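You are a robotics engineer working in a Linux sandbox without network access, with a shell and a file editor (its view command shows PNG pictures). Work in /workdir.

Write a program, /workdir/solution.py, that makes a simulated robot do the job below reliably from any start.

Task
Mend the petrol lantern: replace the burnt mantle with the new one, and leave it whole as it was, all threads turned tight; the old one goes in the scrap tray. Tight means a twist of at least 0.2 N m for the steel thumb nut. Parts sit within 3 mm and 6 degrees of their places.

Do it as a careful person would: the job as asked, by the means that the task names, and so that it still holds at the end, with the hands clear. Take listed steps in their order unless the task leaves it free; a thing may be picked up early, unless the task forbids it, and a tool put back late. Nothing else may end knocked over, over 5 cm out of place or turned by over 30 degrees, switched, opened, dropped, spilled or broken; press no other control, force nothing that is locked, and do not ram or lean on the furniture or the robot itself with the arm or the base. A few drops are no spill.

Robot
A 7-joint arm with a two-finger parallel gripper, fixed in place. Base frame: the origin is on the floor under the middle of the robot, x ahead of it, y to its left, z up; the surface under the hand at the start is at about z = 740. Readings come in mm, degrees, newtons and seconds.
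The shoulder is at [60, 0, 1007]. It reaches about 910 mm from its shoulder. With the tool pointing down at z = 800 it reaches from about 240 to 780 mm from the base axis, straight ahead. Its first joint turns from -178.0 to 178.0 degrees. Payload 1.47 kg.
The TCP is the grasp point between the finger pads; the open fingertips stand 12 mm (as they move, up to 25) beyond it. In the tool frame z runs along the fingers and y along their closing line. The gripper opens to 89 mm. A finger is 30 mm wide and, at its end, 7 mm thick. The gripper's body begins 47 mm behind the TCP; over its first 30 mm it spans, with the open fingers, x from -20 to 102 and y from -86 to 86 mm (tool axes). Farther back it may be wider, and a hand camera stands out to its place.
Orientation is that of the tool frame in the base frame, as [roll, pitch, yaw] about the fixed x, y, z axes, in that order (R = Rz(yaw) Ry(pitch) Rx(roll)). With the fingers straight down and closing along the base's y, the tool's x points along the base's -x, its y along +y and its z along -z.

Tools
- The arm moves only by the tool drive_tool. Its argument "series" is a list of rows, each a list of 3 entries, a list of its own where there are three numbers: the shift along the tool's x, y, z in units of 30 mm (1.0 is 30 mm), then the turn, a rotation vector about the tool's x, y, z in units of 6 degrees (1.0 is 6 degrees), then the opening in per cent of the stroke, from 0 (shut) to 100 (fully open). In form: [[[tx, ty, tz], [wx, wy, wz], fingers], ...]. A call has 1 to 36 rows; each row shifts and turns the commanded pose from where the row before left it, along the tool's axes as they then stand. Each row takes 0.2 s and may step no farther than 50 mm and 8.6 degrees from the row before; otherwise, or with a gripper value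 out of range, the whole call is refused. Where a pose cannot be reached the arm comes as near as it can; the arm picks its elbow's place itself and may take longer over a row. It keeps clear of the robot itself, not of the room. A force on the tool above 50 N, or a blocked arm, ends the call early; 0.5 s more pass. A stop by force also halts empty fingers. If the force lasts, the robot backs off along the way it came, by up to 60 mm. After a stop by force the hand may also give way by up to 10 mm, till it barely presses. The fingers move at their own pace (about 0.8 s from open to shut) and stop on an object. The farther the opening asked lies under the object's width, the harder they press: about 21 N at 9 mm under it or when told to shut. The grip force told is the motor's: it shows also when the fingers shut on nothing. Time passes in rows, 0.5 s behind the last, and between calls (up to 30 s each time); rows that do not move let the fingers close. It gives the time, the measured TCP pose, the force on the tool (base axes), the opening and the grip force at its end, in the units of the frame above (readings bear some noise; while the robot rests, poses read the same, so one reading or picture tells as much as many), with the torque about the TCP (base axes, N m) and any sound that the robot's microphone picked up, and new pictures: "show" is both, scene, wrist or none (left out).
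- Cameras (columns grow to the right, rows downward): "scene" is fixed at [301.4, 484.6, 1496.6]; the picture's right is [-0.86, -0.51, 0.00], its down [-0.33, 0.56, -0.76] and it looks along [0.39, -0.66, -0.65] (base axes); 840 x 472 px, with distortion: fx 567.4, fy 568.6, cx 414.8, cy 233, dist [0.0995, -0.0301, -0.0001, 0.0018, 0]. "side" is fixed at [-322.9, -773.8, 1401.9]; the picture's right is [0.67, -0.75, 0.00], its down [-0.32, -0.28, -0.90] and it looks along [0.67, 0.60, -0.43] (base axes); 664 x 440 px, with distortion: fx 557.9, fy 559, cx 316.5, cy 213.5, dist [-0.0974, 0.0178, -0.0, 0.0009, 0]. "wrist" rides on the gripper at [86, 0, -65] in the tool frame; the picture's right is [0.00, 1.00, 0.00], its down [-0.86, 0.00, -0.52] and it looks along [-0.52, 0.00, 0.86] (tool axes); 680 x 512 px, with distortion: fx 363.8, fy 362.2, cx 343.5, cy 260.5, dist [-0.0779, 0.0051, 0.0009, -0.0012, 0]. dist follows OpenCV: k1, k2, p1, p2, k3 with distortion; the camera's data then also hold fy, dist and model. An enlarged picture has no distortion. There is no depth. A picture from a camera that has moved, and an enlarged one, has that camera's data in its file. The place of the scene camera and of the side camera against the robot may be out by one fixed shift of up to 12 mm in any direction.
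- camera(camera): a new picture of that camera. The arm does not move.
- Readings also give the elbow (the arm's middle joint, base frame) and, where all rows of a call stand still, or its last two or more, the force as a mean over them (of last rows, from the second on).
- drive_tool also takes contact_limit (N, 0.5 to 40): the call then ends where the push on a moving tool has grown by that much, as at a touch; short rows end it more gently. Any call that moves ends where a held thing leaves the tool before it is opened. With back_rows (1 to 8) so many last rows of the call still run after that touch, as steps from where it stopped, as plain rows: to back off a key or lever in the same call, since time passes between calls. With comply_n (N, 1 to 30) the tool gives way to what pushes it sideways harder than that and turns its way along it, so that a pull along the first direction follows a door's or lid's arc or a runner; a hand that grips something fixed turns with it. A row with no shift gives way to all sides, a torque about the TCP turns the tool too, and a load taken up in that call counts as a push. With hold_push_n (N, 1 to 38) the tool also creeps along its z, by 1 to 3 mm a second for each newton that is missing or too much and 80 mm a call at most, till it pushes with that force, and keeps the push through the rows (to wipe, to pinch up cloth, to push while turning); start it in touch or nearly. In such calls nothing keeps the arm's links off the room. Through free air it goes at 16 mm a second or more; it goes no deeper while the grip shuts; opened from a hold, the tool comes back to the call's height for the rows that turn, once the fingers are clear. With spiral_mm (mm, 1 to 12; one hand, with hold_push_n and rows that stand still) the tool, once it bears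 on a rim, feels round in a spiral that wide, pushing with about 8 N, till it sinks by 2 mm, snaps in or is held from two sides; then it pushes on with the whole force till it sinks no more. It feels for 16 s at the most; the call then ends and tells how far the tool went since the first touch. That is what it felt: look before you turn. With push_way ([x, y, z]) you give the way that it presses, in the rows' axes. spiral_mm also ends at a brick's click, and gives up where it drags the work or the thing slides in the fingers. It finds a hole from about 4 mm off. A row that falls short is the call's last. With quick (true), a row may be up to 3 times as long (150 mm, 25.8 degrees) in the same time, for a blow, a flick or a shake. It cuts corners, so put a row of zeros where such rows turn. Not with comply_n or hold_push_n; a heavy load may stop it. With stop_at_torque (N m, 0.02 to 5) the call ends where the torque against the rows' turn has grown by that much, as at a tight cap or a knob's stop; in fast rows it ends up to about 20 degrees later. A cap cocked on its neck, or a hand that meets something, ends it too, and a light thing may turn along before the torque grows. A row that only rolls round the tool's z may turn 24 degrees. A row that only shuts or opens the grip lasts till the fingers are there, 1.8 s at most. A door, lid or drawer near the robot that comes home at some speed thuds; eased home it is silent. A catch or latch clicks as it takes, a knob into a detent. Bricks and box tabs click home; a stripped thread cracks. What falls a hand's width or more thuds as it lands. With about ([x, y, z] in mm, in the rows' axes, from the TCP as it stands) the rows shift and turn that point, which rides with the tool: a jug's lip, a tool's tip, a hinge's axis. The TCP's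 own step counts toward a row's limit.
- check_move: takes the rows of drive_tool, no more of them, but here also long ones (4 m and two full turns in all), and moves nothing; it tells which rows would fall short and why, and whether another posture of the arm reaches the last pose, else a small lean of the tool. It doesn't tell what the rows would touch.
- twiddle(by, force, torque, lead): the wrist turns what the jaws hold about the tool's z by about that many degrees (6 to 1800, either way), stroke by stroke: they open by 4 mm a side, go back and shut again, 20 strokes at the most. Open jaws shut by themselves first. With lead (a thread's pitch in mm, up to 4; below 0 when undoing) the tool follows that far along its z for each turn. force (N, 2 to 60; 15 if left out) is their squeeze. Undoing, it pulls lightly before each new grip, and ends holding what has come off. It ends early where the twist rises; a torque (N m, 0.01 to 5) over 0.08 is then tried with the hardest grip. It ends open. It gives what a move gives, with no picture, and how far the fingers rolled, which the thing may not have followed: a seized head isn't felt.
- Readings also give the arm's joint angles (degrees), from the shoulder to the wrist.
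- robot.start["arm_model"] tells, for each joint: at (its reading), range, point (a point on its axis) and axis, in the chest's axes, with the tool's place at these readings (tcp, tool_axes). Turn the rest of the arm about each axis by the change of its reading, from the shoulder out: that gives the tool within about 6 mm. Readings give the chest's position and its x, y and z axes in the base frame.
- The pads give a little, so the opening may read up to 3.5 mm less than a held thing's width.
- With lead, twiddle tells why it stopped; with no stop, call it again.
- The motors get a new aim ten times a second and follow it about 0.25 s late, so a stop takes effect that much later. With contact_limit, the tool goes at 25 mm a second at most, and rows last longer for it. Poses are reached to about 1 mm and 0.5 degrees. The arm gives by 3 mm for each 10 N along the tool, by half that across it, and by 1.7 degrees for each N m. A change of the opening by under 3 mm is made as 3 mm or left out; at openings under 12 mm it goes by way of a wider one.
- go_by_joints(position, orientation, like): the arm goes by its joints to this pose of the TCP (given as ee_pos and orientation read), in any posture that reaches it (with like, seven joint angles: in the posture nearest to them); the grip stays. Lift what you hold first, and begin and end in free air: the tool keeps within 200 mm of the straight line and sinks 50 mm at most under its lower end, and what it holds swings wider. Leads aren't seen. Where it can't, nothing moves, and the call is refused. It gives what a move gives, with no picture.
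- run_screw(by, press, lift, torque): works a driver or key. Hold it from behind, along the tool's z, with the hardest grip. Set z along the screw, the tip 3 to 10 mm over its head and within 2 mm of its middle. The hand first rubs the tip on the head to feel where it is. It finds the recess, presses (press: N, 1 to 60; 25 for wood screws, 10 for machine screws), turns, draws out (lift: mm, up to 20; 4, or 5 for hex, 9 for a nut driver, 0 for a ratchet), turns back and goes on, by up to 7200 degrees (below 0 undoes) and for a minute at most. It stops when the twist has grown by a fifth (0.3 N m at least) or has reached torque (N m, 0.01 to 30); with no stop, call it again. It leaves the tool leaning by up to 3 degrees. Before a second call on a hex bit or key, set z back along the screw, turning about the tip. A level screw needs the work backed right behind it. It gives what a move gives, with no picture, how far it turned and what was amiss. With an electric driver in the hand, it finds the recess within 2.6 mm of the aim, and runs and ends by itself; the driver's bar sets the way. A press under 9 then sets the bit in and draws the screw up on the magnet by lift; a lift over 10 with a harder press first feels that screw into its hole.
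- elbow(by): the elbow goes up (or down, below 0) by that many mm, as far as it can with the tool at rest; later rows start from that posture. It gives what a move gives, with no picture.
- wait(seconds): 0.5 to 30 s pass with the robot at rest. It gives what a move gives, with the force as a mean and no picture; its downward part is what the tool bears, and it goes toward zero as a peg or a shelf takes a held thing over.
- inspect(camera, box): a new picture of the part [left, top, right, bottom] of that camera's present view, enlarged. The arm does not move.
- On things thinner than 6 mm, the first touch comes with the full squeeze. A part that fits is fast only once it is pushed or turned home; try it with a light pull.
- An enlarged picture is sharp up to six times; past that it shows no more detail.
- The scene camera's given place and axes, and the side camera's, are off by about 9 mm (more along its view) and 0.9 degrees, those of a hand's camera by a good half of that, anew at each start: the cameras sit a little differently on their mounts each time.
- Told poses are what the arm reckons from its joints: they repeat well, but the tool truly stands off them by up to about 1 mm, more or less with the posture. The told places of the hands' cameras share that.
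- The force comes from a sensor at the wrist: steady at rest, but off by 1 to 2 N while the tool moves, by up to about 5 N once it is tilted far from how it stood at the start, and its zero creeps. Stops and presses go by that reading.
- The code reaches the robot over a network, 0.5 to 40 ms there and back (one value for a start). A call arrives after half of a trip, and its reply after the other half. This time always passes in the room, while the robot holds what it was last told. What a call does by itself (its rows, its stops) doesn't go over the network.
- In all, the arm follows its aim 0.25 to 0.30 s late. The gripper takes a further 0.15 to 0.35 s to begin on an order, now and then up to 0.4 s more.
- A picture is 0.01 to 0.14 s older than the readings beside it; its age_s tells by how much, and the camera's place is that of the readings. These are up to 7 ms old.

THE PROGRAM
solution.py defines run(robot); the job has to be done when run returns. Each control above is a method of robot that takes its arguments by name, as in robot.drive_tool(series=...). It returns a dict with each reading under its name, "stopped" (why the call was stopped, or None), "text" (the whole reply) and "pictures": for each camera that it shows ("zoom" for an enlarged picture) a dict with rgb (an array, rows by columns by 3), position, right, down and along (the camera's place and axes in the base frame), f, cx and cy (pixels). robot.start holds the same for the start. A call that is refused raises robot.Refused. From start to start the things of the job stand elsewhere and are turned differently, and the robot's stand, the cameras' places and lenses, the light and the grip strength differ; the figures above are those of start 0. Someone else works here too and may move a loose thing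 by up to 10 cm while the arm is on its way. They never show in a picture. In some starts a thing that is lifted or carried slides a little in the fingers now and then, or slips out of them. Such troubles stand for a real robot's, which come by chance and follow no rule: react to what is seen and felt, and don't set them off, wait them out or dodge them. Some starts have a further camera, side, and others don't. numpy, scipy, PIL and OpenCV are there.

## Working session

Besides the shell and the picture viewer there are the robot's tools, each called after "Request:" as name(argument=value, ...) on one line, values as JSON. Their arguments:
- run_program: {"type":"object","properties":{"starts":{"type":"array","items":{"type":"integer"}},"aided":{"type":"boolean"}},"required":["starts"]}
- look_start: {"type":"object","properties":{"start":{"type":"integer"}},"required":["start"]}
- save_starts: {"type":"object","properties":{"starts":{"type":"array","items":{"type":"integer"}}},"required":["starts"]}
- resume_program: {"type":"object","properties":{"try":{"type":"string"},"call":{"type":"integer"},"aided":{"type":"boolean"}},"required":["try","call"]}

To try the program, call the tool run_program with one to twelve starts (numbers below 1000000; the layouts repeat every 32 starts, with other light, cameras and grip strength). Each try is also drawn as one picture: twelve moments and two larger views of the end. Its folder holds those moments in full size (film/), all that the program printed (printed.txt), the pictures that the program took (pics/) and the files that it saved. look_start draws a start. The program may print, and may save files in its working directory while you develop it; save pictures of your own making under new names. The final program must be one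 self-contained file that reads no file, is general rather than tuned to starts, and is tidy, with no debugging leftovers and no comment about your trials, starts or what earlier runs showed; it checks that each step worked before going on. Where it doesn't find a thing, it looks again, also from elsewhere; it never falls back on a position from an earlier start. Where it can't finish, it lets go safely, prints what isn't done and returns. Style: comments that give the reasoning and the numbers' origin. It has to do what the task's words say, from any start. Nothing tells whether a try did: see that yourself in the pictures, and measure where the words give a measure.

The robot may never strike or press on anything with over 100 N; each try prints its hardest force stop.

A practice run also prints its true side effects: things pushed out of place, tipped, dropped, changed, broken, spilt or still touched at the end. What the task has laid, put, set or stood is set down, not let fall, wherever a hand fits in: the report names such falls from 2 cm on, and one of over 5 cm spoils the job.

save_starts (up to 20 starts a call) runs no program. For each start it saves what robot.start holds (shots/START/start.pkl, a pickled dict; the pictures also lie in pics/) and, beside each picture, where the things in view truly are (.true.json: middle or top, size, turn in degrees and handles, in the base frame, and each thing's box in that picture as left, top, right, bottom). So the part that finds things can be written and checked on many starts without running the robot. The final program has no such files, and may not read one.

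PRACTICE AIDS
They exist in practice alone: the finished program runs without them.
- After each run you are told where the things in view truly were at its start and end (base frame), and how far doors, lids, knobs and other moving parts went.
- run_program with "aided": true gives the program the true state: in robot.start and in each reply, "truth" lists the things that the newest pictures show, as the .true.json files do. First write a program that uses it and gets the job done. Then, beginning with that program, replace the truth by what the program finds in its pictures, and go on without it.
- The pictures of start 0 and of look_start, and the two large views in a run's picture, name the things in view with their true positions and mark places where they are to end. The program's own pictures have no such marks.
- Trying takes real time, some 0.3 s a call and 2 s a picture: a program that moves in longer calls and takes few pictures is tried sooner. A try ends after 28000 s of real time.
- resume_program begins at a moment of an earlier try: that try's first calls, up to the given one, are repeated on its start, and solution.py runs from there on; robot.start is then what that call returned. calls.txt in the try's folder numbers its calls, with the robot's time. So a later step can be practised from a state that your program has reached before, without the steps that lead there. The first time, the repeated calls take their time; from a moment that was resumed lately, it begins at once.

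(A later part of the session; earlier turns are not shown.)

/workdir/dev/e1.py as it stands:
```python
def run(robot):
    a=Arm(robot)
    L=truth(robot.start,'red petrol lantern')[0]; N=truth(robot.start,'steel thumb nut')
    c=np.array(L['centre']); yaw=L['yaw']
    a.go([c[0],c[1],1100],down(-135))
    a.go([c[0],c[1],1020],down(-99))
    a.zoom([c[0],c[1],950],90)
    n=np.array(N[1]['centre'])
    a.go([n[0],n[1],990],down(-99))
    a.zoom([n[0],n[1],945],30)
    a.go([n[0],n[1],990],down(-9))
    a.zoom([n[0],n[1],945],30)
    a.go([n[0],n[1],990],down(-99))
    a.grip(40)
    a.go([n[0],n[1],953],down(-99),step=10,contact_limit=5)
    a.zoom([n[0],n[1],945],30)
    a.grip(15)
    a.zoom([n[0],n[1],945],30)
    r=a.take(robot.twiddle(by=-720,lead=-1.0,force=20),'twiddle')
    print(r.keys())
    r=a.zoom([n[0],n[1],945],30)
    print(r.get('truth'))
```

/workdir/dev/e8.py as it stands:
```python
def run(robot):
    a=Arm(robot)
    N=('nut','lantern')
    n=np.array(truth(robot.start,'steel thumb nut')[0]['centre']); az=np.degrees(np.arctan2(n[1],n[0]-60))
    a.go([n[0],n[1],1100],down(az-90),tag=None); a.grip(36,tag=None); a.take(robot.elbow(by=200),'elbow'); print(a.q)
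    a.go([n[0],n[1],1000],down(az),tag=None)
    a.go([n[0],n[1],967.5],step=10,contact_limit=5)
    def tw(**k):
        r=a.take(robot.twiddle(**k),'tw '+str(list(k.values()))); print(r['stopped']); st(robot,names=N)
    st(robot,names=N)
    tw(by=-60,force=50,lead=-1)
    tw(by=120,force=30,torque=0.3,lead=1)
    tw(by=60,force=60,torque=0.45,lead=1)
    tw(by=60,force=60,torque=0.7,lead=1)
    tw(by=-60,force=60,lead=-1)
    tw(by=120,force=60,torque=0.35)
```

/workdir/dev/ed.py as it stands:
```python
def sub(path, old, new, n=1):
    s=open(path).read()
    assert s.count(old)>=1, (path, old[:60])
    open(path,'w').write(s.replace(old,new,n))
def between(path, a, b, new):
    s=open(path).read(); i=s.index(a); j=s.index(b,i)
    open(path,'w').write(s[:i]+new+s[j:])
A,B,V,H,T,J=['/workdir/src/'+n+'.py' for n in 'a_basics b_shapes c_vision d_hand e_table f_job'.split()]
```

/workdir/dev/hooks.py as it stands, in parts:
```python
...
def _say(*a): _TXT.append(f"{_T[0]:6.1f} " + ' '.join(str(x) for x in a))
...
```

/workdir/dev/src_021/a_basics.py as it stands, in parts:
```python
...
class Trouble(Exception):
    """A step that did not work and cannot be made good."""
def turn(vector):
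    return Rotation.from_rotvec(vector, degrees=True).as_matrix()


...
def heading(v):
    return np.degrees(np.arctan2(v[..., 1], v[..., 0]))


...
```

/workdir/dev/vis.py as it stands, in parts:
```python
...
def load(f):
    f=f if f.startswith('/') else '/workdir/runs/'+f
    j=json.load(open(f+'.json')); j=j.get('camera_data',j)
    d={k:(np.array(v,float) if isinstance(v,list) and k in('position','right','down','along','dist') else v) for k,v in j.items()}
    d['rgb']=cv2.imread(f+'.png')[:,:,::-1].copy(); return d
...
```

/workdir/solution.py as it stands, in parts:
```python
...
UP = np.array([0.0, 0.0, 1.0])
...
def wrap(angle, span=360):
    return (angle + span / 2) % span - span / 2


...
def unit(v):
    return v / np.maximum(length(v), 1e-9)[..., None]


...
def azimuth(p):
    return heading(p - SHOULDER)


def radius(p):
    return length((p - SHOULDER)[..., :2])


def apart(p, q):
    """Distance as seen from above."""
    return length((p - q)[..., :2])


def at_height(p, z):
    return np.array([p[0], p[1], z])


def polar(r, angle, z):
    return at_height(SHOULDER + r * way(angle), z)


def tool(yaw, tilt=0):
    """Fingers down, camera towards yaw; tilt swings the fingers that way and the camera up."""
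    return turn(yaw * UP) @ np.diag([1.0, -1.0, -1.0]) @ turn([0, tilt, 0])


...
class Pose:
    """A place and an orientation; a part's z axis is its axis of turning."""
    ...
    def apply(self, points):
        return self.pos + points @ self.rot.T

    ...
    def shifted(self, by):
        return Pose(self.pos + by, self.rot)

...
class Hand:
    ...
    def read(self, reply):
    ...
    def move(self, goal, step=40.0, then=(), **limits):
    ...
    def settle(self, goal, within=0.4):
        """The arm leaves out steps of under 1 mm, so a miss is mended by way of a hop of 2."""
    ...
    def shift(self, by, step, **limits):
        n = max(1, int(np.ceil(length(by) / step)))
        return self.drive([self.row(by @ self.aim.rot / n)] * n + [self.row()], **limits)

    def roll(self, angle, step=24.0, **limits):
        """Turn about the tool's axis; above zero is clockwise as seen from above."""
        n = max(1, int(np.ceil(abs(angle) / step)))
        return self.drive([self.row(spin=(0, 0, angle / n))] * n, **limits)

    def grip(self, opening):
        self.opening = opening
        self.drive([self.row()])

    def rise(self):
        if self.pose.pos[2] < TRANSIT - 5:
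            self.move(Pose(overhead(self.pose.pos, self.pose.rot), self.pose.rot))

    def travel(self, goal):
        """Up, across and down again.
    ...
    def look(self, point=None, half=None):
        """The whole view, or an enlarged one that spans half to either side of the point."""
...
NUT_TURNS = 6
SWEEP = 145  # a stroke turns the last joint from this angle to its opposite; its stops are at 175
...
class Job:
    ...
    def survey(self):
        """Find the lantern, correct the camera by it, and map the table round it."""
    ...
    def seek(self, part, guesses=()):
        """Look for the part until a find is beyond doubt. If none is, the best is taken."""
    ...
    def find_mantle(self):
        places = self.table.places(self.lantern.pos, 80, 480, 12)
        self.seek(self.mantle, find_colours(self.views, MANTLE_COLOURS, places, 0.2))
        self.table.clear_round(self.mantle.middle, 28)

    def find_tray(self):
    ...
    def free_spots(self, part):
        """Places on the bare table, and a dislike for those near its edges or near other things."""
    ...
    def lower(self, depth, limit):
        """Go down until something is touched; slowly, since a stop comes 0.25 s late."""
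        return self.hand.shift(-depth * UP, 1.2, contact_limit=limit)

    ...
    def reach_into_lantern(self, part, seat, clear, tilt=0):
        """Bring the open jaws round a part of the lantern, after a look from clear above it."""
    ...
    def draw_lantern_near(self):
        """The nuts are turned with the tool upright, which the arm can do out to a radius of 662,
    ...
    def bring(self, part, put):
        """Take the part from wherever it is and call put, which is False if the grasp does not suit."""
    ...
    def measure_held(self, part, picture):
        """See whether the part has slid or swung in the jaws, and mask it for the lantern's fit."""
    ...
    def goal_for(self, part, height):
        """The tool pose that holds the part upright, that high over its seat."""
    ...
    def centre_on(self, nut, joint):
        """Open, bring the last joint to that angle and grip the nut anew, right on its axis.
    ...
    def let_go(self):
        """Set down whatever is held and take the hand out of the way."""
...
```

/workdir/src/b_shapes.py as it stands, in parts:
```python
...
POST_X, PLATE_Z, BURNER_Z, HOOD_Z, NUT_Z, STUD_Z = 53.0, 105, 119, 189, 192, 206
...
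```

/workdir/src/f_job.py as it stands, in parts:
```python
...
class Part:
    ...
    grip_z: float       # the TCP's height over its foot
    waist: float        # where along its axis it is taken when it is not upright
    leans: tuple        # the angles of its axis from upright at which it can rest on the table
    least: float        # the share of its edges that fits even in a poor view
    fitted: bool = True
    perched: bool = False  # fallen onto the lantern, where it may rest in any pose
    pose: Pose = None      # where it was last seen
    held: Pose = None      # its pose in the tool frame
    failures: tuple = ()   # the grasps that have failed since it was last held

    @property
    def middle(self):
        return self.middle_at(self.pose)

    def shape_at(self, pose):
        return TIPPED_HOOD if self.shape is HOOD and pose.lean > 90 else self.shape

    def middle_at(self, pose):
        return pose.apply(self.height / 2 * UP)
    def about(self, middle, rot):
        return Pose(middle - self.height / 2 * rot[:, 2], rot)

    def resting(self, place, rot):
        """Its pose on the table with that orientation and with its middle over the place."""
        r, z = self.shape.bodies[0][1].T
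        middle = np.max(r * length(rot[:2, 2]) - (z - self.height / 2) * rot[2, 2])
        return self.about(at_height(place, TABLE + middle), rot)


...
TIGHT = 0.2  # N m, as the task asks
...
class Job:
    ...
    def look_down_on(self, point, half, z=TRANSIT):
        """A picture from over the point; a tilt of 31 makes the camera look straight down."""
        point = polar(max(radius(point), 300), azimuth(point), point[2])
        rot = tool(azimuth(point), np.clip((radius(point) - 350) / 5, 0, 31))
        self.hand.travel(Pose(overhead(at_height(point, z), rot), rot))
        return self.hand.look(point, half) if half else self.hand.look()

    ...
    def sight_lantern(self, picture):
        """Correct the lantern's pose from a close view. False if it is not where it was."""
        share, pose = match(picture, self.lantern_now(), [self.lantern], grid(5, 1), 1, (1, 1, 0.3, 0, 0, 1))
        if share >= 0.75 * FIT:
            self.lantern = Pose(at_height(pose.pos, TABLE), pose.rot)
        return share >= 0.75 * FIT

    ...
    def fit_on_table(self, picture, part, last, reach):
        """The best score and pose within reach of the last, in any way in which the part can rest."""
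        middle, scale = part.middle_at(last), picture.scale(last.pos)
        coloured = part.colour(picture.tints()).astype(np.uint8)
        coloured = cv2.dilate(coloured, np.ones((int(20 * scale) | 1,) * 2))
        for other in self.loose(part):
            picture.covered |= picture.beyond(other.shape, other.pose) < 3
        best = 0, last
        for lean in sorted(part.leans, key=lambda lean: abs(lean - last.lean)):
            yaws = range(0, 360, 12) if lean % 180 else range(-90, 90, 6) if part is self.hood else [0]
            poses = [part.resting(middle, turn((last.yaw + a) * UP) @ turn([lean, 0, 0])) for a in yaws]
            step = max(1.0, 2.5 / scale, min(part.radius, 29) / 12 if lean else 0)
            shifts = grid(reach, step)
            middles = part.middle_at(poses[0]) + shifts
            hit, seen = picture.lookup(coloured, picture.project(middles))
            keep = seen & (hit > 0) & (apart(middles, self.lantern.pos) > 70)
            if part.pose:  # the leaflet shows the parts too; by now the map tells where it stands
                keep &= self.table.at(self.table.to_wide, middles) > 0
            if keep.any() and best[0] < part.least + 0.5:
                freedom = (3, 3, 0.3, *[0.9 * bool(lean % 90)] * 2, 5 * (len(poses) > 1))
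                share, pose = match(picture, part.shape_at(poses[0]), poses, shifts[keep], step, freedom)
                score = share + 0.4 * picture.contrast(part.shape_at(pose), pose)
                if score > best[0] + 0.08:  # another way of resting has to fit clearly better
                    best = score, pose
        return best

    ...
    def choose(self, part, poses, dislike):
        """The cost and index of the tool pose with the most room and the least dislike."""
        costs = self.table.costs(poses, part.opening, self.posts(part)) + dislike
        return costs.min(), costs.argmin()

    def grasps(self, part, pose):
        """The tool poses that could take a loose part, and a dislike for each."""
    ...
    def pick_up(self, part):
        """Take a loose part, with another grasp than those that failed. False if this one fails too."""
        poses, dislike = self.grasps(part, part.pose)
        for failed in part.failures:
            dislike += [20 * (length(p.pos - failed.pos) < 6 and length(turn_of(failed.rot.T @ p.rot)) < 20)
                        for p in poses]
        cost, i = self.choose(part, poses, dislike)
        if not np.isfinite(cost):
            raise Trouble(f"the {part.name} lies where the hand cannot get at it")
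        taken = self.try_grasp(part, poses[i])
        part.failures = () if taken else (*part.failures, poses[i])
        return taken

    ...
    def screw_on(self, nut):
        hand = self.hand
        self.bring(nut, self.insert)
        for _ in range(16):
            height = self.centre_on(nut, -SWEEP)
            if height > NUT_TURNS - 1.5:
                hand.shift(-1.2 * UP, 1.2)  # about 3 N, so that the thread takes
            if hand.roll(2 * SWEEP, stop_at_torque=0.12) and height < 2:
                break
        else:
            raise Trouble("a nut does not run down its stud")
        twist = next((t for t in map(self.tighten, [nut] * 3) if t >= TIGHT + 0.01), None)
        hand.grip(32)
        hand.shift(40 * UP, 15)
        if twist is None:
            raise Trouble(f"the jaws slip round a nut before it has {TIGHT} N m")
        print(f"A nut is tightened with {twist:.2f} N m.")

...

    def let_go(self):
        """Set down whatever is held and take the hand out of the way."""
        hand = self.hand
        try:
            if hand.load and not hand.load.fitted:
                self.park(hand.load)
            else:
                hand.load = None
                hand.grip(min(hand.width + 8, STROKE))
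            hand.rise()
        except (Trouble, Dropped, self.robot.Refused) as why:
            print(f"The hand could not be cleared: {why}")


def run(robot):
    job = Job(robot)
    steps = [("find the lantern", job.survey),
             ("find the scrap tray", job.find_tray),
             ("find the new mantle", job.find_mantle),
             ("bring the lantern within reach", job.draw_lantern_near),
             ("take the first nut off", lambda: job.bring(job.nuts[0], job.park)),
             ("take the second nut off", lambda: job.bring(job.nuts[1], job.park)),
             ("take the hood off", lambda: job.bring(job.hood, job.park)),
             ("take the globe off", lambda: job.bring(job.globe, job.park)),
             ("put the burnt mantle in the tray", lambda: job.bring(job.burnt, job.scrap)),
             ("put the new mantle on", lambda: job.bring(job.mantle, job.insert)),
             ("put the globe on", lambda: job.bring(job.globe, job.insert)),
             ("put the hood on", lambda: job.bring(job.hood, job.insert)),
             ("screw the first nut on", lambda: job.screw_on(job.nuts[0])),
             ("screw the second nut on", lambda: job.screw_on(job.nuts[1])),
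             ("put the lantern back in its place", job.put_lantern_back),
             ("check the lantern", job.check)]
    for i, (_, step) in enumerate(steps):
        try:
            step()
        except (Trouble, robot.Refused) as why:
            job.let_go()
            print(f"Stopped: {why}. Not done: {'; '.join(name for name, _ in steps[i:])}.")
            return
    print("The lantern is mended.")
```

```bash
cd /workdir && grep -n "twiddle" dev/e1.py dev/e3.py dev/e8.py runs/012_start0/solution.py runs/011_start0/solution.py | cut -c1-220; for r in 004_start0 006_start0 011_start0 012_start0 012_start5; do echo == $r; grep -i -E "twid|rolled|twist" runs/$r/printed.txt | cut -c1-260 | head -8; done
```

```text
dev/e1.py:19:    r=a.take(robot.twiddle(by=-720,lead=-1.0,force=20),'twiddle')
dev/e3.py:28:    r=a.take(robot.twiddle(by=-1080,lead=-1.0,force=20),'twiddle')
dev/e8.py:9:        r=a.take(robot.twiddle(**k),'tw '+str(list(k.values()))); print(r['stopped']); st(robot,names=N)
runs/012_start0/solution.py:84:        r=a.take(robot.twiddle(**k),'tw '+str(list(k.values()))); print(r['stopped']); st(robot,names=N)
runs/011_start0/solution.py:81:        r=a.take(robot.twiddle(by=60,force=f,torque=tq,lead=1),f'tw {f} {tq}'); print(r['text'].split('\n')[-3:]); st(robot,names=N)
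runs/011_start0/solution.py:83:    r=a.take(robot.twiddle(by=-60,force=60,lead=-1),f'undo'); print(r['text'].split('\n')[-3:]); st(robot,names=N)
runs/011_start0/solution.py:84:    r=a.take(robot.twiddle(by=200,force=15,torque=0.35,lead=1),f'redo'); print(r['text'].split('\n')[-3:]); st(robot,names=N)
== 004_start0
## twiddle t: 61.9 | ee_pos: [607.6, -218.3, 963.2] | orientation: [179.6, -0.1, 10.9] | force: [-0.1, 0.0, 0.1] | mean force: [-0.15, -0.02, -0.09] | moment: [0.0, -0.01, 0.0] | gripper_width: 0.0 | gripper_force: 17.2 | joint angles: [-24.7, 23.4, 3.8, 86.9,
dict_keys(['stopped', 'text', 't', 'ee_pos', 'orientation', 'force', 'mean force', 'moment', 'gripper_width', 'gripper_force', 'joint angles', 'elbow', 'chest position', 'chest axes', 'fingers rolled', 'strokes', 'truth', 'pictures'])
== 006_start0
## twiddle t: 105.6 | ee_pos: [607.8, -217.0, 970.1] | orientation: [179.3, 0.2, 141.3] | force: [-0.3, 0.1, -0.2] | mean force: [-0.2, 0.15, -0.22] | moment: [-0.01, -0.05, 0.01] | gripper_width: 38.0 | gripper_force: 0.1 | joint angles: [-34.2, 23.7, 15.6, 8
== 011_start0
tw 40 0.3                    t558.5 p[608.5, -216.3, 861.4] o[179.9, 0.4, 124.3] F[-0.2, 0.2, 0.6] M[-0.03, -0.02, 0.02] w0.0 g17.2 q7 175.2 {'fingers rolled': 0.0, 'strokes': 0} the jaws are shut, and hold nothing
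['fingers rolled: 0.0', 'strokes: 0', 'stopped: the jaws are shut, and hold nothing']
tw 60 0.35                   t560.7 p[608.5, -216.3, 861.4] o[179.9, 0.4, 124.3] F[0.5, 0.1, 0.6] M[-0.01, 0.08, 0.02] w0.0 g17.2 q7 175.2 {'fingers rolled': 0.0, 'strokes': 0} the jaws are shut, and hold nothing
['fingers rolled: 0.0', 'strokes: 0', 'stopped: the jaws are shut, and hold nothing']
tw 60 0.45                   t562.8 p[608.5, -216.3, 861.4] o[179.9, 0.4, 124.3] F[-0.2, 0.4, 0.4] M[-0.07, -0.01, 0.02] w0.0 g17.0 q7 175.2 {'fingers rolled': 0.0, 'strokes': 0} the jaws are shut, and hold nothing
['fingers rolled: 0.0', 'strokes: 0', 'stopped: the jaws are shut, and hold nothing']
tw 60 0.6                    t564.9 p[608.5, -216.3, 861.4] o[179.9, 0.4, 124.3] F[-0.2, 0.3, 0.5] M[-0.04, -0.03, 0.02] w0.0 g17.2 q7 175.2 {'fingers rolled': 0.0, 'strokes': 0} the jaws are shut, and hold nothing
['fingers rolled: 0.0', 'strokes: 0', 'stopped: the jaws are shut, and hold nothing']
== 012_start0
tw [-60, 50, -1]             t65.9 p[625.0, -107.3, 971.4] o[179.9, -0.4, 64.3] F[2.9, -1.2, 0.1] M[0.04, -0.05, -0.02] w24.4 g20.8 q7 -72.3 {'fingers rolled': -48.0, 'strokes': 3} the arm has no room for the strokes
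tw [120, 30, 0.3, 1]         t74.4 p[624.4, -109.8, 971.6] o[-179.8, 0.3, -55.9] F[-0.3, 0.1, 0.1] M[-0.01, -0.05, 0.01] w36.8 g0.1 q7 43.8 {'fingers rolled': 120.0, 'strokes': 2} 
tw [60, 60, 0.45, 1]         t81.8 p[624.0, -109.4, 971.7] o[-179.9, 0.4, -115.9] F[-0.1, -0.1, 0.1] M[0.01, -0.01, 0.0] w37.6 g0.0 q7 102.0 {'fingers rolled': 60.0, 'strokes': 1} 
tw [60, 60, 0.7, 1]          t88.3 p[623.5, -107.7, 971.2] o[179.3, 0.0, -175.7] F[-0.8, 2.6, -0.1] M[0.01, -0.06, -0.02] w36.8 g0.0 q7 159.7 {'fingers rolled': 60.0, 'strokes': 1} 
tw [-60, 60, -1]             t103.2 p[623.2, -109.7, 971.7] o[180.0, 0.3, -116.7] F[0.0, 0.0, 0.1] M[-0.01, 0.01, 0.01] w37.6 g0.0 q7 102.6 {'fingers rolled': -60.0, 'strokes': 2} 
tw [120, 60, 0.35]           t140.6 p[621.0, -103.1, 969.2] o[179.4, -0.2, 134.5] F[0.0, 0.1, -0.1] M[-0.03, 0.03, 0.0] w24.8 g21.2 q7 175.1 {'fingers rolled': 63.0, 'strokes': 4} the arm has no room for the strokes
== 012_start5
tw [-60, 50, -1]             t25.9 p[667.0, -121.2, 968.0] o[180.0, 0.0, 47.5] F[0.2, 0.3, 0.1] M[-0.05, 0.03, 0.0] w37.6 g0.0 q7 -79.6 {'fingers rolled': -60.0, 'strokes': 3} 
tw [120, 30, 0.3, 1]         t34.6 p[667.9, -120.4, 968.0] o[179.9, 0.0, -72.5] F[0.1, 0.0, -0.2] M[0.0, 0.01, -0.01] w36.8 g0.0 q7 33.9 {'fingers rolled': 120.0, 'strokes': 2} 
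tw [60, 60, 0.45, 1]         t41.6 p[668.7, -119.9, 968.1] o[-179.9, 0.0, -132.2] F[0.0, 0.2, -0.1] M[-0.04, -0.01, -0.01] w37.9 g0.0 q7 92.7 {'fingers rolled': 60.0, 'strokes': 1} 
tw [60, 60, 0.7, 1]          t49.0 p[668.3, -119.5, 967.6] o[-179.8, 0.1, 167.8] F[0.8, 2.4, -0.1] M[-0.01, -0.01, 0.01] w37.6 g0.1 q7 152.0 {'fingers rolled': 60.0, 'strokes': 1} 
tw [-60, 60, -1]             t63.5 p[667.6, -120.8, 967.6] o[-179.9, -0.2, -133.1] F[0.1, -0.1, -0.1] M[0.01, 0.02, 0.0] w37.6 g0.0 q7 94.4 {'fingers rolled': -60.0, 'strokes': 2} 
tw [120, 60, 0.35]           t83.6 p[668.8, -120.5, 967.8] o[180.0, -0.3, 154.0] F[0.9, 1.9, 0.0] M[0.0, 0.02, 0.0] w37.2 g0.0 q7 165.7 {'fingers rolled': 120.0, 'strokes': 3} 
```

```bash
cd /workdir && python3 - <<'E'
import pickle,glob
for f in sorted(glob.glob('shots/*/start.pkl'))[:1]:
    d=pickle.load(open(f,'rb')); print(d.keys()); print(d['text'][:1500])
E
grep -h "gripper_force\|grip force" runs/012_start*/printed.txt | head -5; ls runs | head -3; grep -l "gripper_force" runs/*/solution.py | head
```

```text
dict_keys(['stopped', 'text', 't', 'ee_pos', 'orientation', 'force', 'moment', 'gripper_width', 'gripper_force', 'joint angles', 'elbow', 'chest position', 'chest axes', 'pictures', 'arm_model'])
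t: 0.0
ee_pos: [316.5, -304.5, 1202.3]
orientation: [-180.0, 0.0, -180.0]
force: [-0.2, -0.2, -0.1]
moment: [0.02, -0.02, 0.0]
gripper_width: 88.8
gripper_force: 0.1
joint angles: [-23.4, -10.7, -22.2, 88.2, -4.1, 101.7, 133.9]
elbow: [46.1, -15.9, 1303.9]
chest position: [-0.2, -0.0, 1006.8]
chest axes: [[1.0, 0.0, 0.0], [0.0, 1.0, 0.0], [0.0, 0.0, 1.0]]
003_start0
004_start0
005_start0
runs/008_start0/solution.py
runs/009_start0/solution.py
runs/010_start0/solution.py
runs/011_start0/solution.py
runs/012_start0/solution.py
runs/012_start5/solution.py
runs/012_start9/solution.py
runs/013_start0/solution.py
runs/014_start13/solution.py
runs/014_start14/solution.py
```

```bash
cd /workdir && for r in runs/01[2345]_start*; do echo -n "$(basename $r): "; grep -o -h " w24\.[0-9] g[0-9.]*" $r/printed.txt $r/*.txt 2>/dev/null | awk '{print substr($2,2)}' | sort -n | tail -1; done | tr '\n' ' '; echo; cat dev/tq.py | head -30; for r in runs/016_start0 runs/017_start0 runs/013_start0; do grep -i "tight" $r/printed.txt | head -3 | cut -c1-200; done; head -c 600 runs/024_start0/calls.txt
```

```text
012_start0: 21.2 012_start5: 012_start9: 013_start0: 014_start13: 014_start14: 014_start2: 015_start32: 015_start33: 015_start35: 015_start36: 015_start37: 015_start39: 015_start40: 015_start41: 015_start42: 015_start43: 015_start50: 015_start57: 
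import sys,re
for run in sys.argv[1:]:
    L=open(f'/workdir/runs/{run}/trace.txt').read().split('\n'); out=[]
    for l in L:
        if ' / ' in l and ('tighten' in l or 'STOP' in l and 'torque' in l):
            m=re.search(r' M (\S+) w (\S+) q7 (\S+)',l); y=re.findall(r'nut \([^)]*\) (y\S+)',l)
            out.append(('\n' if 'STOP' in l else '')+f"{round(float(m[1])*100)}"+('['+','.join(y)+']' if y else '')+('G' if 'grip' in l else ''))
    print(run,' '.join(out))
A nut is tightened with 0.22 N m.
A nut is tightened with 0.22 N m.
1 4.0 s go_by_joints
2 4.0 s camera
3 5.1 s go_by_joints
4 5.2 s camera
5 7.1 s go_by_joints
6 7.1 s camera
7 9.2 s go_by_joints
8 9.3 s camera
9 10.6 s go_by_joints
10 10.6 s camera
11 13.0 s go_by_joints
12 13.0 s inspect
13 20.5 s go_by_joints
14 22.3 s drive_tool
15 22.3 s inspect
16 23.5 s drive_tool
17 26.6 s go_by_joints
18 26.6 s inspect
19 28.6 s go_by_joints
20 29.6 s drive_tool
21 29.6 s inspect
22 30.8 s drive_tool
23 33.7 s go_by_joints
24 34.7 s drive_tool
25 34.7 s inspect
26 41.0 s drive_tool
27 44.7 s go_by_joints
28 44.8 s inspect
29 45.0 s inspect
30 46.7 s drive_tool
31 49.
```

```bash
cd /workdir && for r in 024_start0 019_start30 024_start10 019_start2; do echo == $r; grep -E "close_on|roll<tighten|roll<screw_on" runs/$r/trace.txt | python3 -c "
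import sys,re
L=[l for l in sys.stdin]; i=next(k for k,l in enumerate(L) if 'tighten' in l)
for l in L[i-3:i]: print(re.sub(r' q \S+','',l.strip())[:170])
print(' '.join(re.search(r' M (\S+)',l)[1]+'/'+re.search(r' w (\S+)',l)[1] for l in L[i:i+16] if 'tighten' in l))
print(' '.join(m for l in L[i:i+60] for m in re.findall(r'nut \(.*?\) y(\S+)',l)))
"; done
```

```text
== 024_start0
937.9 grip<close_on 1  607.1 -216.1 968.5 / -180.0 0.1 118.4 F -0.1 0.1 0.6 M 0.02 w 24.0
940.0 roll<screw_on 13 [0.12] 606.8 -216.3 968.2 / 180.0 0.0 -21.3 F 0.4 0.1 0.5 M -0.15 w 24.4 STOP 8: the torque grew by the amount asked; the c   | nut (607, -216, 941
947.6 grip<close_on 1  607.1 -216.1 968.1 / 179.9 0.1 69.2 F 0.8 0.0 0.8 M -0.01 w 24.4
0.15/24.0 0.21/24.4 0.24/24.4 0.22/24.8 0.19/24.8 0.16/24.8 0.12/24.8 0.1/24.8 0.11/24.8 0.08/24.8 0.02/24.4 0.04/24.4 0.13/24.0 0.18/24.4 0.24/24.4 0.21/24.8
-9 -10 -11
== 019_start30
617.2 grip<close_on 1  407.4 -131.0 967.9 / -180.0 0.0 120.6 F -0.5 0.2 -0.2 M 0.0 w 24.8 q7 -132
619.7 roll<screw_on 13 [0.12] 407.6 -132.6 967.6 / -179.9 0.0 -18.9 F -2.0 0.2 0.2 M -0.04 w 24.4 q7 0 STOP 8: the torque grew by the amount asked; the c   | lantern (418
627.0 grip<close_on 1  407.0 -133.3 968.6 / 179.8 -0.1 71.2 F -1.5 0.6 0.2 M -0.01 w 24.4 q7 -86
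0.03/24.4 0.06/24.4 0.06/24.4 0.08/24.4 0.09/24.4 0.11/23.9 0.17/23.9 0.18/24.4 0.19/24.4 0.23/24.4 0.22/24.4 0.21/24.8 0.17/24.8 0.17/24.8 0.14/24.8 0.14/24.8
139 137 135 133 132 130 128 127 125 124 123 122 121 120
== 024_start10
915.6 grip<close_on 1  335.6 -496.1 968.6 / 180.0 -0.4 79.2 F 0.1 -0.3 -0.3 M 0.01 w 24.8
917.9 roll<screw_on 13 [0.12] 334.7 -495.3 968.2 / -179.9 0.1 -51.2 F -1.0 1.8 0.5 M 0.01 w 23.9 STOP 7: the torque grew by the amount asked; the c   | lantern (387, -506
925.3 grip<close_on 1  335.5 -495.7 967.9 / -179.9 0.0 28.2 F -1.1 1.5 -0.2 M 0.03 w 24.8    | lantern (387, -506, 843) y169 t0
0.07/24.8 0.07/24.8 0.09/24.8 0.11/24.8 0.13/24.8 0.18/24.8 0.23/24.8 0.23/24.8 0.22/24.8 0.17/24.8 0.18/24.8 0.12/24.8 0.1/24.8 0.04/24.5 0.15/24.5 0.23/23.9
21 19 16 14 11 9 7 5 4 3 2 -69 -69 -145 -96 -26 45 115 -176 2 -105 -37 2 -159 -161 -164 -166 -169 -171 -172 -174 -176
== 019_start2
640.6 grip<close_on 1  426.1 -547.9 967.5 / -179.7 0.2 77.8 F -0.4 0.3 0.1 M -0.01 w 24.8 q7 -131    | globe (430, -495, 886) y-92 t0
643.2 roll<screw_on 13 [0.12] 426.1 -548.1 967.2 / -179.8 0.1 -70.2 F 0.7 -0.8 0.2 M -0.07 w 24.5 q7 9 STOP 9: the torque grew by the amount asked; the c   | nut (426, -5
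648.6 grip<close_on 1  426.4 -547.6 968.0 / -179.9 -0.1 28.5 F -0.1 -0.1 0.9 M -0.02 w 24.8 q7 -85
0.07/24.8 0.03/24.8 0.01/24.5 0.07/24.1 0.16/24.5 0.25/24.5 0.2/24.8 0.19/24.8 0.16/24.8 0.11/24.8 0.1/24.8 0.1/24.8 0.07/24.8 0.05/24.8 0.0/24.5 0.06/24.5
32 31 30 29
```

```bash
cd /workdir && cat > dev/tq2.py <<'E'
import re,glob,sys,numpy as np
out=[]
for f in sorted(sum([glob.glob(f'/workdir/runs/{a}_start*/trace.txt') for a in sys.argv[1:]],[])):
    L=[l for l in open(f) if ' M ' in l and ' w ' in l]
    M=np.array([float(re.search(r' M (\S+)',l)[1]) for l in L]); W=np.array([float(re.search(r' w (\S+)',l)[1]) for l in L])
    T=np.array(['roll<tighten' in l for l in L]); res=[]
    st=[i for i in range(1,len(L)) if T[i] and not T[i-1]]
    for i in st:
        j=i
        while j<len(L) and T[j]: j+=1
        idle=[M[k] for k in range(max(0,i-45),i) if W[k]>30 and 'centre_on' in L[k]]
        m=M[i:j]-np.mean(idle); s=np.convolve(m,[.5,.5],'valid') if len(m)>1 else m
        res.append((s.max(),j-i,np.std(idle)))
    if res: out.append((min(r[0] for r in res),f.split('/')[3],res))
for v,n,res in sorted(out)[:14]: print(n,' '.join('%.3f(n%d,sd%.3f)'%r for r in res))
print(np.round(sorted(o[0] for o in out),2))
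E
python3 dev/tq2.py 017 018 019 020 021 023 024
```

```text
019_start2 0.230(n60,sd0.007) 0.245(n8,sd0.006)
019_start18 0.282(n6,sd0.004) 0.252(n11,sd0.005)
019_start14 0.321(n17,sd0.005) 0.253(n7,sd0.005)
017_start0 nan(n1,sdnan) nan(n50,sdnan) nan(n1,sdnan) nan(n50,sdnan)
017_start3 nan(n1,sdnan) nan(n35,sdnan) nan(n1,sdnan) nan(n13,sdnan)
017_start5 nan(n1,sdnan) nan(n9,sdnan) nan(n1,sdnan) nan(n50,sdnan)
017_start7 nan(n1,sdnan) nan(n50,sdnan) nan(n1,sdnan) nan(n14,sdnan)
024_start0 0.204(n60,sd0.005) 0.197(n60,sd0.005)
019_start30 0.229(n60,sd0.006) 0.236(n60,sd0.005)
024_start11 0.236(n6,sd0.006) 0.250(n16,sd0.008)
019_start8 0.253(n60,sd0.008) 0.239(n60,sd0.004)
021_start19 0.239(n5,sd0.002) 0.274(n40,sd0.005)
023_start28 0.284(n9,sd0.006) 0.241(n16,sd0.007)
021_start9 0.256(n30,sd0.005) 0.244(n60,sd0.007)
[0.23 0.25 0.25  nan  nan  nan  nan 0.2  0.23 0.24 0.24 0.24 0.24 0.24
 0.25 0.25 0.25 0.25 0.26 0.26 0.26 0.26 0.26 0.26 0.27 0.27 0.27 0.27
 0.27 0.27 0.28 0.28 0.28 0.28 0.29 0.29]
numpy/_core/fromnumeric.py:3860: RuntimeWarning: Mean of empty slice.
  return _methods._mean(a, axis=axis, dtype=dtype,
numpy/_core/_methods.py:144: RuntimeWarning: invalid value encountered in scalar divide
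  ret = ret.dtype.type(ret / rcount)
numpy/_core/_methods.py:222: RuntimeWarning: Degrees of freedom <= 0 for slice
  ret = _var(a, axis=axis, dtype=dtype, out=out, ddof=ddof,
numpy/_core/_methods.py:180: RuntimeWarning: invalid value encountered in divide
  arrmean = um.true_divide(arrmean, div, out=arrmean,
numpy/_core/_methods.py:214: RuntimeWarning: invalid value encountered in scalar divide
  ret = ret.dtype.type(ret / rcount)
```

```bash
cd /workdir && cat > dev/e12.py <<'E'

def run(robot):
    job = Job(robot); hand = job.hand; job.survey()
    last = {}
    def yaw(nut):
        r = robot.camera(camera="wrist")
        t = min((t for t in r['truth'] if 'nut' in t['name']), key=lambda t: apart(np.array(t['centre']), nut.pose.pos))
        return t['yaw']
    def slow(n, step=2.5):
        out = []
        for _ in range(n):
            hand.roll(step); out.append(hand.idle_twist - hand.twist)
        return np.round(out, 2)
    for k, nut in enumerate(job.nuts):
        job.reach_into_lantern(nut, nut.seat - NUT_TURNS * UP, 40)
        job.centre_on(nut, -90); print('nut', k, 'yaw0', yaw(nut), 'g', robot.wait(seconds=0.5)['gripper_force'])
        print('slow', slow(26).max(), yaw(nut))
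        job.centre_on(nut, -SWEEP); hand.roll(2 * SWEEP); print('fast', yaw(nut))
        job.centre_on(nut, -SWEEP); hand.roll(2 * SWEEP); print('fast again', yaw(nut))
        # deeper, with the jaws across the ear line
        def deep(dz, skew=-25):
            hand.grip(32)
            y = job.lantern.yaw
            y = min((y + 25, y + 205), key=lambda a: abs(wrap(a - azimuth(nut.pose.pos))))
            hand.move(Pose(nut.pose.apply(nut.grip_z * UP), tool(y)))
            hand.settle(Pose(nut.pose.apply((nut.grip_z - dz) * UP), tool(y))); hand.grip(0)
        for dz in (3, 6):
            deep(dz); print('deep', dz, slow(20), yaw(nut)); hand.grip(32); hand.shift(dz * UP, 3)
            deep(dz); hand.roll(48); print('deep fast', yaw(nut)); hand.grip(32); hand.shift(dz * UP, 3)
        job.centre_on(nut, -60)
        r = robot.twiddle(by=90, force=60, torque=0.35); hand.opening = r['gripper_width']; hand.read(r); hand.aim = hand.pose
        print('twiddle', r['stopped'], r['fingers rolled'], yaw(nut))
        for i in range(3):
            job.centre_on(nut, -SWEEP); hand.grip(32); hand.opening = 0; hand.roll(2 * SWEEP); print('shut while turning', yaw(nut))
        job.centre_on(nut, -90); print('slow', slow(14), yaw(nut))
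        job.centre_on(nut, 60); print('undo', slow(14, -2.5), yaw(nut))
        hand.grip(32); hand.shift(40 * UP, 15)
E
cat src/[a-f]_*.py dev/e12.py > solution.py
```

```text
(no output)
```

Request:
run_program(starts=[0], aided=true)

```text
start 0: the program ran to its end; ended at 473 s after 440 calls; force stops 0; side effects: none; picture: runs/025_start0/film.png
truly, at the start (base frame, mm): red petrol lantern middle [616.0, -164.0, 843.0], turned -99.0 degrees; new mantle middle [424.0, -348.0, 763.0], turned -147.0 degrees; glass globe middle [616.0, -164.0, 886.0], turned -99.0 degrees; lantern hood middle [616.0, -164.0, 953.0], turned -99.0 degrees; steel thumb nut middle [624.0, -111.0, 941.0], turned -99.0 degrees; steel thumb nut middle [608.0, -216.0, 941.0], turned -99.0 degrees; burnt mantle middle [616.0, -164.0, 882.0], turned -99.0 degrees; lamp scrap top [560.0, 40.0, 744.0], turned -90.0 degrees
truly, at the end (base frame, mm): red petrol lantern middle [617.0, -164.0, 843.0], turned -101.0 degrees; new mantle middle [424.0, -348.0, 763.0], turned -147.0 degrees; glass globe middle [617.0, -164.0, 886.0], turned -101.0 degrees; lantern hood middle [617.0, -164.0, 953.0], turned -101.0 degrees; steel thumb nut middle [627.0, -112.0, 941.0], turned -104.0 degrees; steel thumb nut middle [607.0, -216.0, 941.0], turned -105.0 degrees; burnt mantle middle [617.0, -164.0, 882.0], turned -101.0 degrees; lamp scrap top [560.0, 40.0, 744.0], turned -90.0 degrees; scrap tray middle [560.0, 40.0, 754.0], turned -90.0 degrees; lantern leaflet middle [892.0, -39.0, 873.0], turned -105.0 degrees; mantle block middle [520.0, -360.0, 756.0], turned -90.0 degrees
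nut 0 yaw0 -99.0 g 21.2
slow 0.22 -100.0
fast -101.0
fast again -101.0
deep 3 [ 0.04  0.03 -0.    0.06  0.12  0.2   0.21  0.19  0.15  0.14  0.1   0.1
  0.08  0.05  0.02  0.06  0.12  0.2   0.21  0.18] -102.0
deep fast -102.0
deep 6 [ 0.07  0.06  0.03 -0.01  0.14  0.2   0.25  0.17  0.17  0.14  0.12  0.11
  0.09  0.06  0.05 -0.    0.12  0.18  0.23  0.21] -103.0
deep fast -104.0
twiddle None 90.0 -104.0
shut while turning -104.0
shut while turning -104.0
shut while turning -105.0
slow [ 0.11  0.19  0.19  0.16  0.17  0.13  0.12  0.09  0.06  0.03 -0.    0.06
  0.13  0.17] -105.0
undo [-0.13 -0.11 -0.1  -0.07 -0.05 -0.03  0.01 -0.05 -0.13 -0.23 -0.14 -0.16
 -0.13 -0.12] -104.0
nut 1 yaw0 -99.0 g 20.7
slow 0.2 -101.0
fast -101.0
fast again -101.0
deep 3 [ 0.05  0.04 -0.01  0.06  0.13  0.2   0.21  0.16  0.14  0.15  0.13  0.1
  0.07  0.04  0.03  0.05  0.12  0.18  0.23  0.19] -102.0
deep fast -102.0
deep 6 [0.12 0.1  0.09 0.09 0.2  0.27 0.28 0.23 0.2  0.16 0.15 0.14 0.11 0.13
 0.12 0.19 0.24 0.29 0.33 0.4 ] -105.0
deep fast -104.0
twiddle None 90.0 -104.0
shut while turning -105.0
shut while turning -105.0
shut while turning -105.0
slow [ 0.09  0.05  0.03 -0.    0.09  0.16  0.22  0.19  0.19  0.15  0.13  0.12
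  0.08  0.07] -106.0
undo [-0.03  0.   -0.02 -0.12 -0.16 -0.17 -0.17 -0.15 -0.16 -0.1  -0.09 -0.06
 -0.05 -0.02] -104.0
```

```bash
cd /workdir && cat > dev/e13.py <<'E'

def run(robot):
    job = Job(robot); hand = job.hand; job.survey()
    def yaw(nut):
        r = robot.camera(camera="wrist")
        t = min((t for t in r['truth'] if 'nut' in t['name']), key=lambda t: apart(np.array(t['centre']), nut.pose.pos))
        l = next(t for t in r['truth'] if 'petrol' in t['name'])
        return int(wrap(l['yaw'] - t['yaw']))
    def slow(nut, n, step=2.5, look=False):
        out = []
        for _ in range(n):
            hand.roll(step); out.append('%.2f' % (hand.idle_twist - hand.twist) + (f'@{yaw(nut)}' if look else ''))
        return ' '.join(out)
    for k, nut in enumerate(job.nuts):
        job.reach_into_lantern(nut, nut.seat - NUT_TURNS * UP, 40)
        job.centre_on(nut, 90); print('nut', k, 'yaw0', yaw(nut))
        hand.roll(-60); print('undone', yaw(nut))
        job.centre_on(nut, -90); hand.roll(max(-yaw(nut) - 32, 1), 5)
        print(slow(nut, 20, look=True))
        for i in range(3): print('30 more', max(slow(nut, 12).split()), yaw(nut))
        for i in range(3): job.centre_on(nut, -SWEEP); hand.roll(2 * SWEEP); print('fast', yaw(nut))
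        for i in range(2): job.centre_on(nut, -SWEEP); hand.roll(2 * SWEEP, 6); print('medium', yaw(nut))
        job.centre_on(nut, -SWEEP); hand.roll(120, 1.5); print('creep', yaw(nut))
        hand.grip(32); hand.shift(40 * UP, 15)
E
cat src/[a-f]_*.py dev/e13.py > solution.py
```

```text
(no output)
```

Request:
run_program(starts=[0], aided=true)

```text
start 0: the program ran to its end; ended at 371 s after 327 calls; force stops 0; side effects: none; picture: runs/026_start0/film.png
truly, at the start (base frame, mm): red petrol lantern middle [616.0, -164.0, 843.0], turned -99.0 degrees; new mantle middle [424.0, -348.0, 763.0], turned -147.0 degrees; glass globe middle [616.0, -164.0, 886.0], turned -99.0 degrees; lantern hood middle [616.0, -164.0, 953.0], turned -99.0 degrees; steel thumb nut middle [624.0, -111.0, 941.0], turned -99.0 degrees; steel thumb nut middle [608.0, -216.0, 941.0], turned -99.0 degrees; burnt mantle middle [616.0, -164.0, 882.0], turned -99.0 degrees; lamp scrap top [560.0, 40.0, 744.0], turned -90.0 degrees
truly, at the end (base frame, mm): red petrol lantern middle [617.0, -163.0, 843.0], turned -100.0 degrees; new mantle middle [424.0, -348.0, 763.0], turned -147.0 degrees; glass globe middle [617.0, -163.0, 886.0], turned -100.0 degrees; lantern hood middle [617.0, -163.0, 953.0], turned -100.0 degrees; steel thumb nut middle [626.0, -111.0, 941.0], turned -104.0 degrees; steel thumb nut middle [607.0, -215.0, 941.0], turned -104.0 degrees; burnt mantle middle [617.0, -163.0, 882.0], turned -100.0 degrees; lamp scrap top [560.0, 40.0, 744.0], turned -90.0 degrees; scrap tray middle [560.0, 40.0, 754.0], turned -90.0 degrees; lantern leaflet middle [892.0, -39.0, 873.0], turned -105.0 degrees; mantle block middle [520.0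, -360.0, 756.0], turned -90.0 degrees
nut 0 yaw0 0
undone -59
-0.00@-30 0.03@-28 0.03@-25 0.02@-23 0.04@-20 0.05@-18 0.05@-16 0.07@-14 0.09@-12 0.10@-10 0.15@-9 0.14@-7 0.17@-5 0.16@-4 0.22@-2 0.19@-2 0.13@-2 0.15@-2 0.12@-2 0.11@-2
30 more 0.19 -1
30 more 0.20 -1
30 more 0.20 0
fast 0
fast 1
fast 1
medium 2
medium 3
creep 4
nut 1 yaw0 0
undone -42
0.02@-30 0.02@-27 0.02@-25 0.03@-23 0.04@-20 0.05@-18 0.05@-15 0.07@-13 0.11@-11 0.11@-9 0.13@-7 0.17@-6 0.20@-4 0.21@-3 0.19@-2 0.15@-2 0.14@-2 0.12@-2 0.10@-2 0.09@-2
30 more 0.19 -1
30 more 0.21 -1
30 more 0.23 0
fast 0
fast 1
fast 1
medium 2
medium 3
creep 4
```

```bash
cd /workdir && python3 - <<'E'
exec(open('dev/ed.py').read())
sub(J,"""        best = 0, last
        for lean in sorted(part.leans, key=lambda lean: abs(lean - last.lean)):
            yaws = range(0, 360, 12) if lean % 180 else range(-90, 90, 6) if part is self.hood else [0]
            poses = [part.resting(middle, turn((last.yaw + a) * UP) @ turn([lean, 0, 0])) for a in yaws]
""","""        best, yaw = (0, last), heading(last.rot[:, 2]) + 90 if last.lean > 45 else last.yaw
        for lean in sorted(part.leans, key=lambda lean: abs(lean - last.lean)):
            if lean % 180:  # the globe is the same at both ends, so half a turn covers it
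                spins = range(-84, 91, 12) if part is self.globe else range(0, 360, 12)
            else:
                spins = range(-90, 90, 6) if part is self.hood else [0]
            poses = [part.resting(middle, turn((yaw + a) * UP) @ turn([lean, 0, 0])) for a in spins]
""")
sub(J,"""        poses, dislike = self.grasps(part, part.pose)
        for failed in part.failures:""","""        if part is self.globe and part.pose.lean > 60 and not part.perched:  # either end may go up
            ends = part.pose, part.about(part.middle, part.pose.rot @ turn([180, 0, 0]))
            part.pose = min(ends, key=lambda end: self.choose(part, *self.grasps(part, end))[0])
        poses, dislike = self.grasps(part, part.pose)
        for failed in part.failures:""")
between(J,"        twist = next((t for t in map(self.tighten","    def let_go",'''        nut.twist = self.tighten(nut)
        hand.grip(32)
        hand.shift(40 * UP, 15)
        print(f"A nut is tightened with {nut.twist:.2f} N m.")

    def tighten(self, nut):
        """Turn on in small steps, and return the greatest twist read.

        The seated nut gains 0.01 N m a degree. The jaws slip over its knurl every 30 degrees, at
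        0.2 to 0.35 N m by their strength. Each such slip takes it a little farther, so weak jaws
        go on for longer.
        """
        hand, most = self.hand, 0
        for _ in range(5):
            self.centre_on(nut, -90)
            for _ in range(60):
                hand.roll(2.5)
                most = max(most, hand.idle_twist - hand.twist)
                if most >= 1.4 * TIGHT:
                    return most
            if most >= 1.25 * TIGHT:
                break
        return most

    def check(self):
        picture = self.look_down_on(self.lantern.apply(NUT_Z * UP), 110, z=1100)
        if not self.sight_lantern(picture):
            raise Trouble("the lantern does not look whole")
        if min(nut.twist for nut in self.nuts) < TIGHT:
            raise Trouble(f"the jaws slip round a nut before it has {TIGHT} N m")

''')
sub(J,"""    failures: tuple = ()   # the grasps that have failed since it was last held
""","""    failures: tuple = ()   # the grasps that have failed since it was last held
    twist: float = 0.0     # N m, with which a nut has been tightened
""")
sub(J,'("check the lantern", job.check)','("make sure that it is whole and tight", job.check)')
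E
for s in 0 10 7 11; do echo == $s; dev/rec.sh 024_start$s 0 200 | grep -E -A9 "DROP +hood" | grep -v " L p" | cut -c1-130 | head -14; done
```

```text
== 0
309.0 DROP  hood 
315.8 FOUND hood [ 617.1 -162.7  952.8] lean 0 to -151 perched True fitted True
389.7 DROP  globe  
396.9 FOUND globe [ 639.4 -150.6  882. ] lean 54 to 13 perched True fitted False
== 10
363.9 DROP  hood  
487.6 finds p65 1.10 [377, -168, 764] lean 0 to 0
487.6 finds p66 1.08 [378, -170, 763] lean 0 to 0
487.6 FOUND hood [ 378.2 -170.7  763.9] lean 0 to 0 perched False fitted False
487.6 CHOOSE hood 0.3 /0.3 [ 378.15 -170.73 791.88] rel -59 tilt 0 pick_up
501.7 sight p67 1.18 [380, -166, 764] lean 0 to 0
507.3 sight p68 1.14 [380, -167, 764] lean 0 to 0
510.9 grip w41.6
512.7 CHOOSE hood 2.4 /2.4 [ 409.58 -194.4 792.13] rel -51 tilt 0 park
577.3 DROP  burnt mantle  
--
752.6 DROP  hood  hood (408, -198, 764) y-166 t0
757.0 finds p95 1.17 [406, -199, 764] lean 0 to 0
757.0 finds p96 1.20 [406, -199, 764] lean 0 to 0
== 7
347.9 DROP  hood  
354.9 FOUND hood [ 404.5 -474.8  952.4] lean 0 to 168 perched True fitted True
--
646.3 DROP  hood  hood (474, -210, 764) y-90 t0
650.3 finds p70 1.26 [472, -212, 763] lean 0 to 0
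650.3 finds p71 1.20 [472, -212, 763] lean 0 to 0
650.3 FOUND hood [ 472.2 -212.4  763.9] lean 0 to 0 perched False fitted False
650.3 CHOOSE hood 0.1 /0.1 [ 472.25 -212.42 791.92] rel 28 tilt 0 pick_up
663.2 sight p72 1.25 [473, -210, 763] lean 0 to 0
669.3 sight p73 1.17 [474, -210, 763] lean 0 to 0
673.8 grip w41.5
696.4 CHOOSE nut 0.1 /0.1 [ 247.92 -420.45 775.51] rel -18 tilt 0 pick_up
703.7 sight p76 1.15 [247, -420, 749] lean 0 to 0
== 11
551.6 DROP  hood  hood (434, -405, 764) y-63 t0
557.0 finds p65 1.24 [433, -404, 763] lean 0 to 0
557.0 finds p66 1.27 [434, -403, 763] lean 0 to 0
557.0 FOUND hood [ 434.1 -403.9  763.8] lean 0 to 0 perched False fitted False
557.0 CHOOSE hood 0.4 /0.4 [ 434.08 -403.86 791.76] rel 74 tilt 0 pick_up
570.0 sight p67 1.29 [434, -404, 764] lean 0 to 0
576.0 sight p68 1.21 [434, -404, 764] lean 0 to 0
580.7 grip w41.6
603.9 CHOOSE nut 3.8 /0.0 [ 436.19 -111.43 767.99] rel -44 tilt 60 pick_up
610.6 sight p71 0.99 [441, -137, 750] lean 50 to 148
```

```bash
cd /workdir && cat > dev/e14.py <<'E'

def run(robot):
    job = Job(robot); hand, hood = job.hand, job.hood
    rng = np.random.default_rng(int(robot.start['pictures']['wrist']['rgb'].sum()))
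    def lose():
        hood.pose = hand.pose @ hood.held; hand.load = None; hand.grip(80); robot.wait(seconds=2); _say('SIMULATED: left the tool hood')
        hand.shift(50 * unit(UP - hand.pose.rot[:, 2]), 15); hand.rise(); hand.grip(hood.opening); job.seek(hood); print('found lean', round(hood.pose.lean), hood.perched)
    def tip(part):
        spot = job.free_spots(hood)[0][0]; spot = polar(max(radius(spot), 470), azimuth(spot), 812)
        rot = tool(azimuth(spot) + rng.uniform(-25, 25), 0); hand.travel(Pose(at_height(spot, 1080), rot))
        rot = rot @ turn([0, rng.uniform(84, 92), 0]); hand.move(Pose(polar(radius(spot) + 60, azimuth(spot), 1000), rot)); hand.move(Pose(polar(radius(spot) + 40, azimuth(spot), 830), rot), 10, contact_limit=5)
        lose(); return True
    def hang(part):
        hand.travel(job.goal_for(hood, hood.hover)); job.measure_held(hood, hand.look(job.lantern.apply(hood.seat + 57 * UP), 116))
        g = job.goal_for(hood, 3); stud = job.lantern.apply(job.nuts[rng.integers(2)].seat); t = turn(rng.choice([-80, 80]) * UP)
        g = Pose(stud + t @ (g.pos - stud), t @ g.rot); hand.move(g.shifted(44 * UP), 10); hand.settle(g.shifted(22 * UP)); print('stopped', job.lower(22, 4)); lose(); return True
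    try:
        job.survey(); job.find_tray(); job.find_mantle(); job.draw_lantern_near()
        for nut in job.nuts: job.bring(nut, job.park)
        for name, put in (('hang', hang), ('tip', tip)):
            job.bring(hood, put); job.bring(hood, job.insert); print(name, 'recovered')
    except Trouble as why: print('Trouble', why); job.let_go()
E
cat src/[a-f]_*.py dev/e14.py dev/hooks.py > solution.py; python3 -m py_compile solution.py; rm -rf __pycache__
```

```text
(no output)
```

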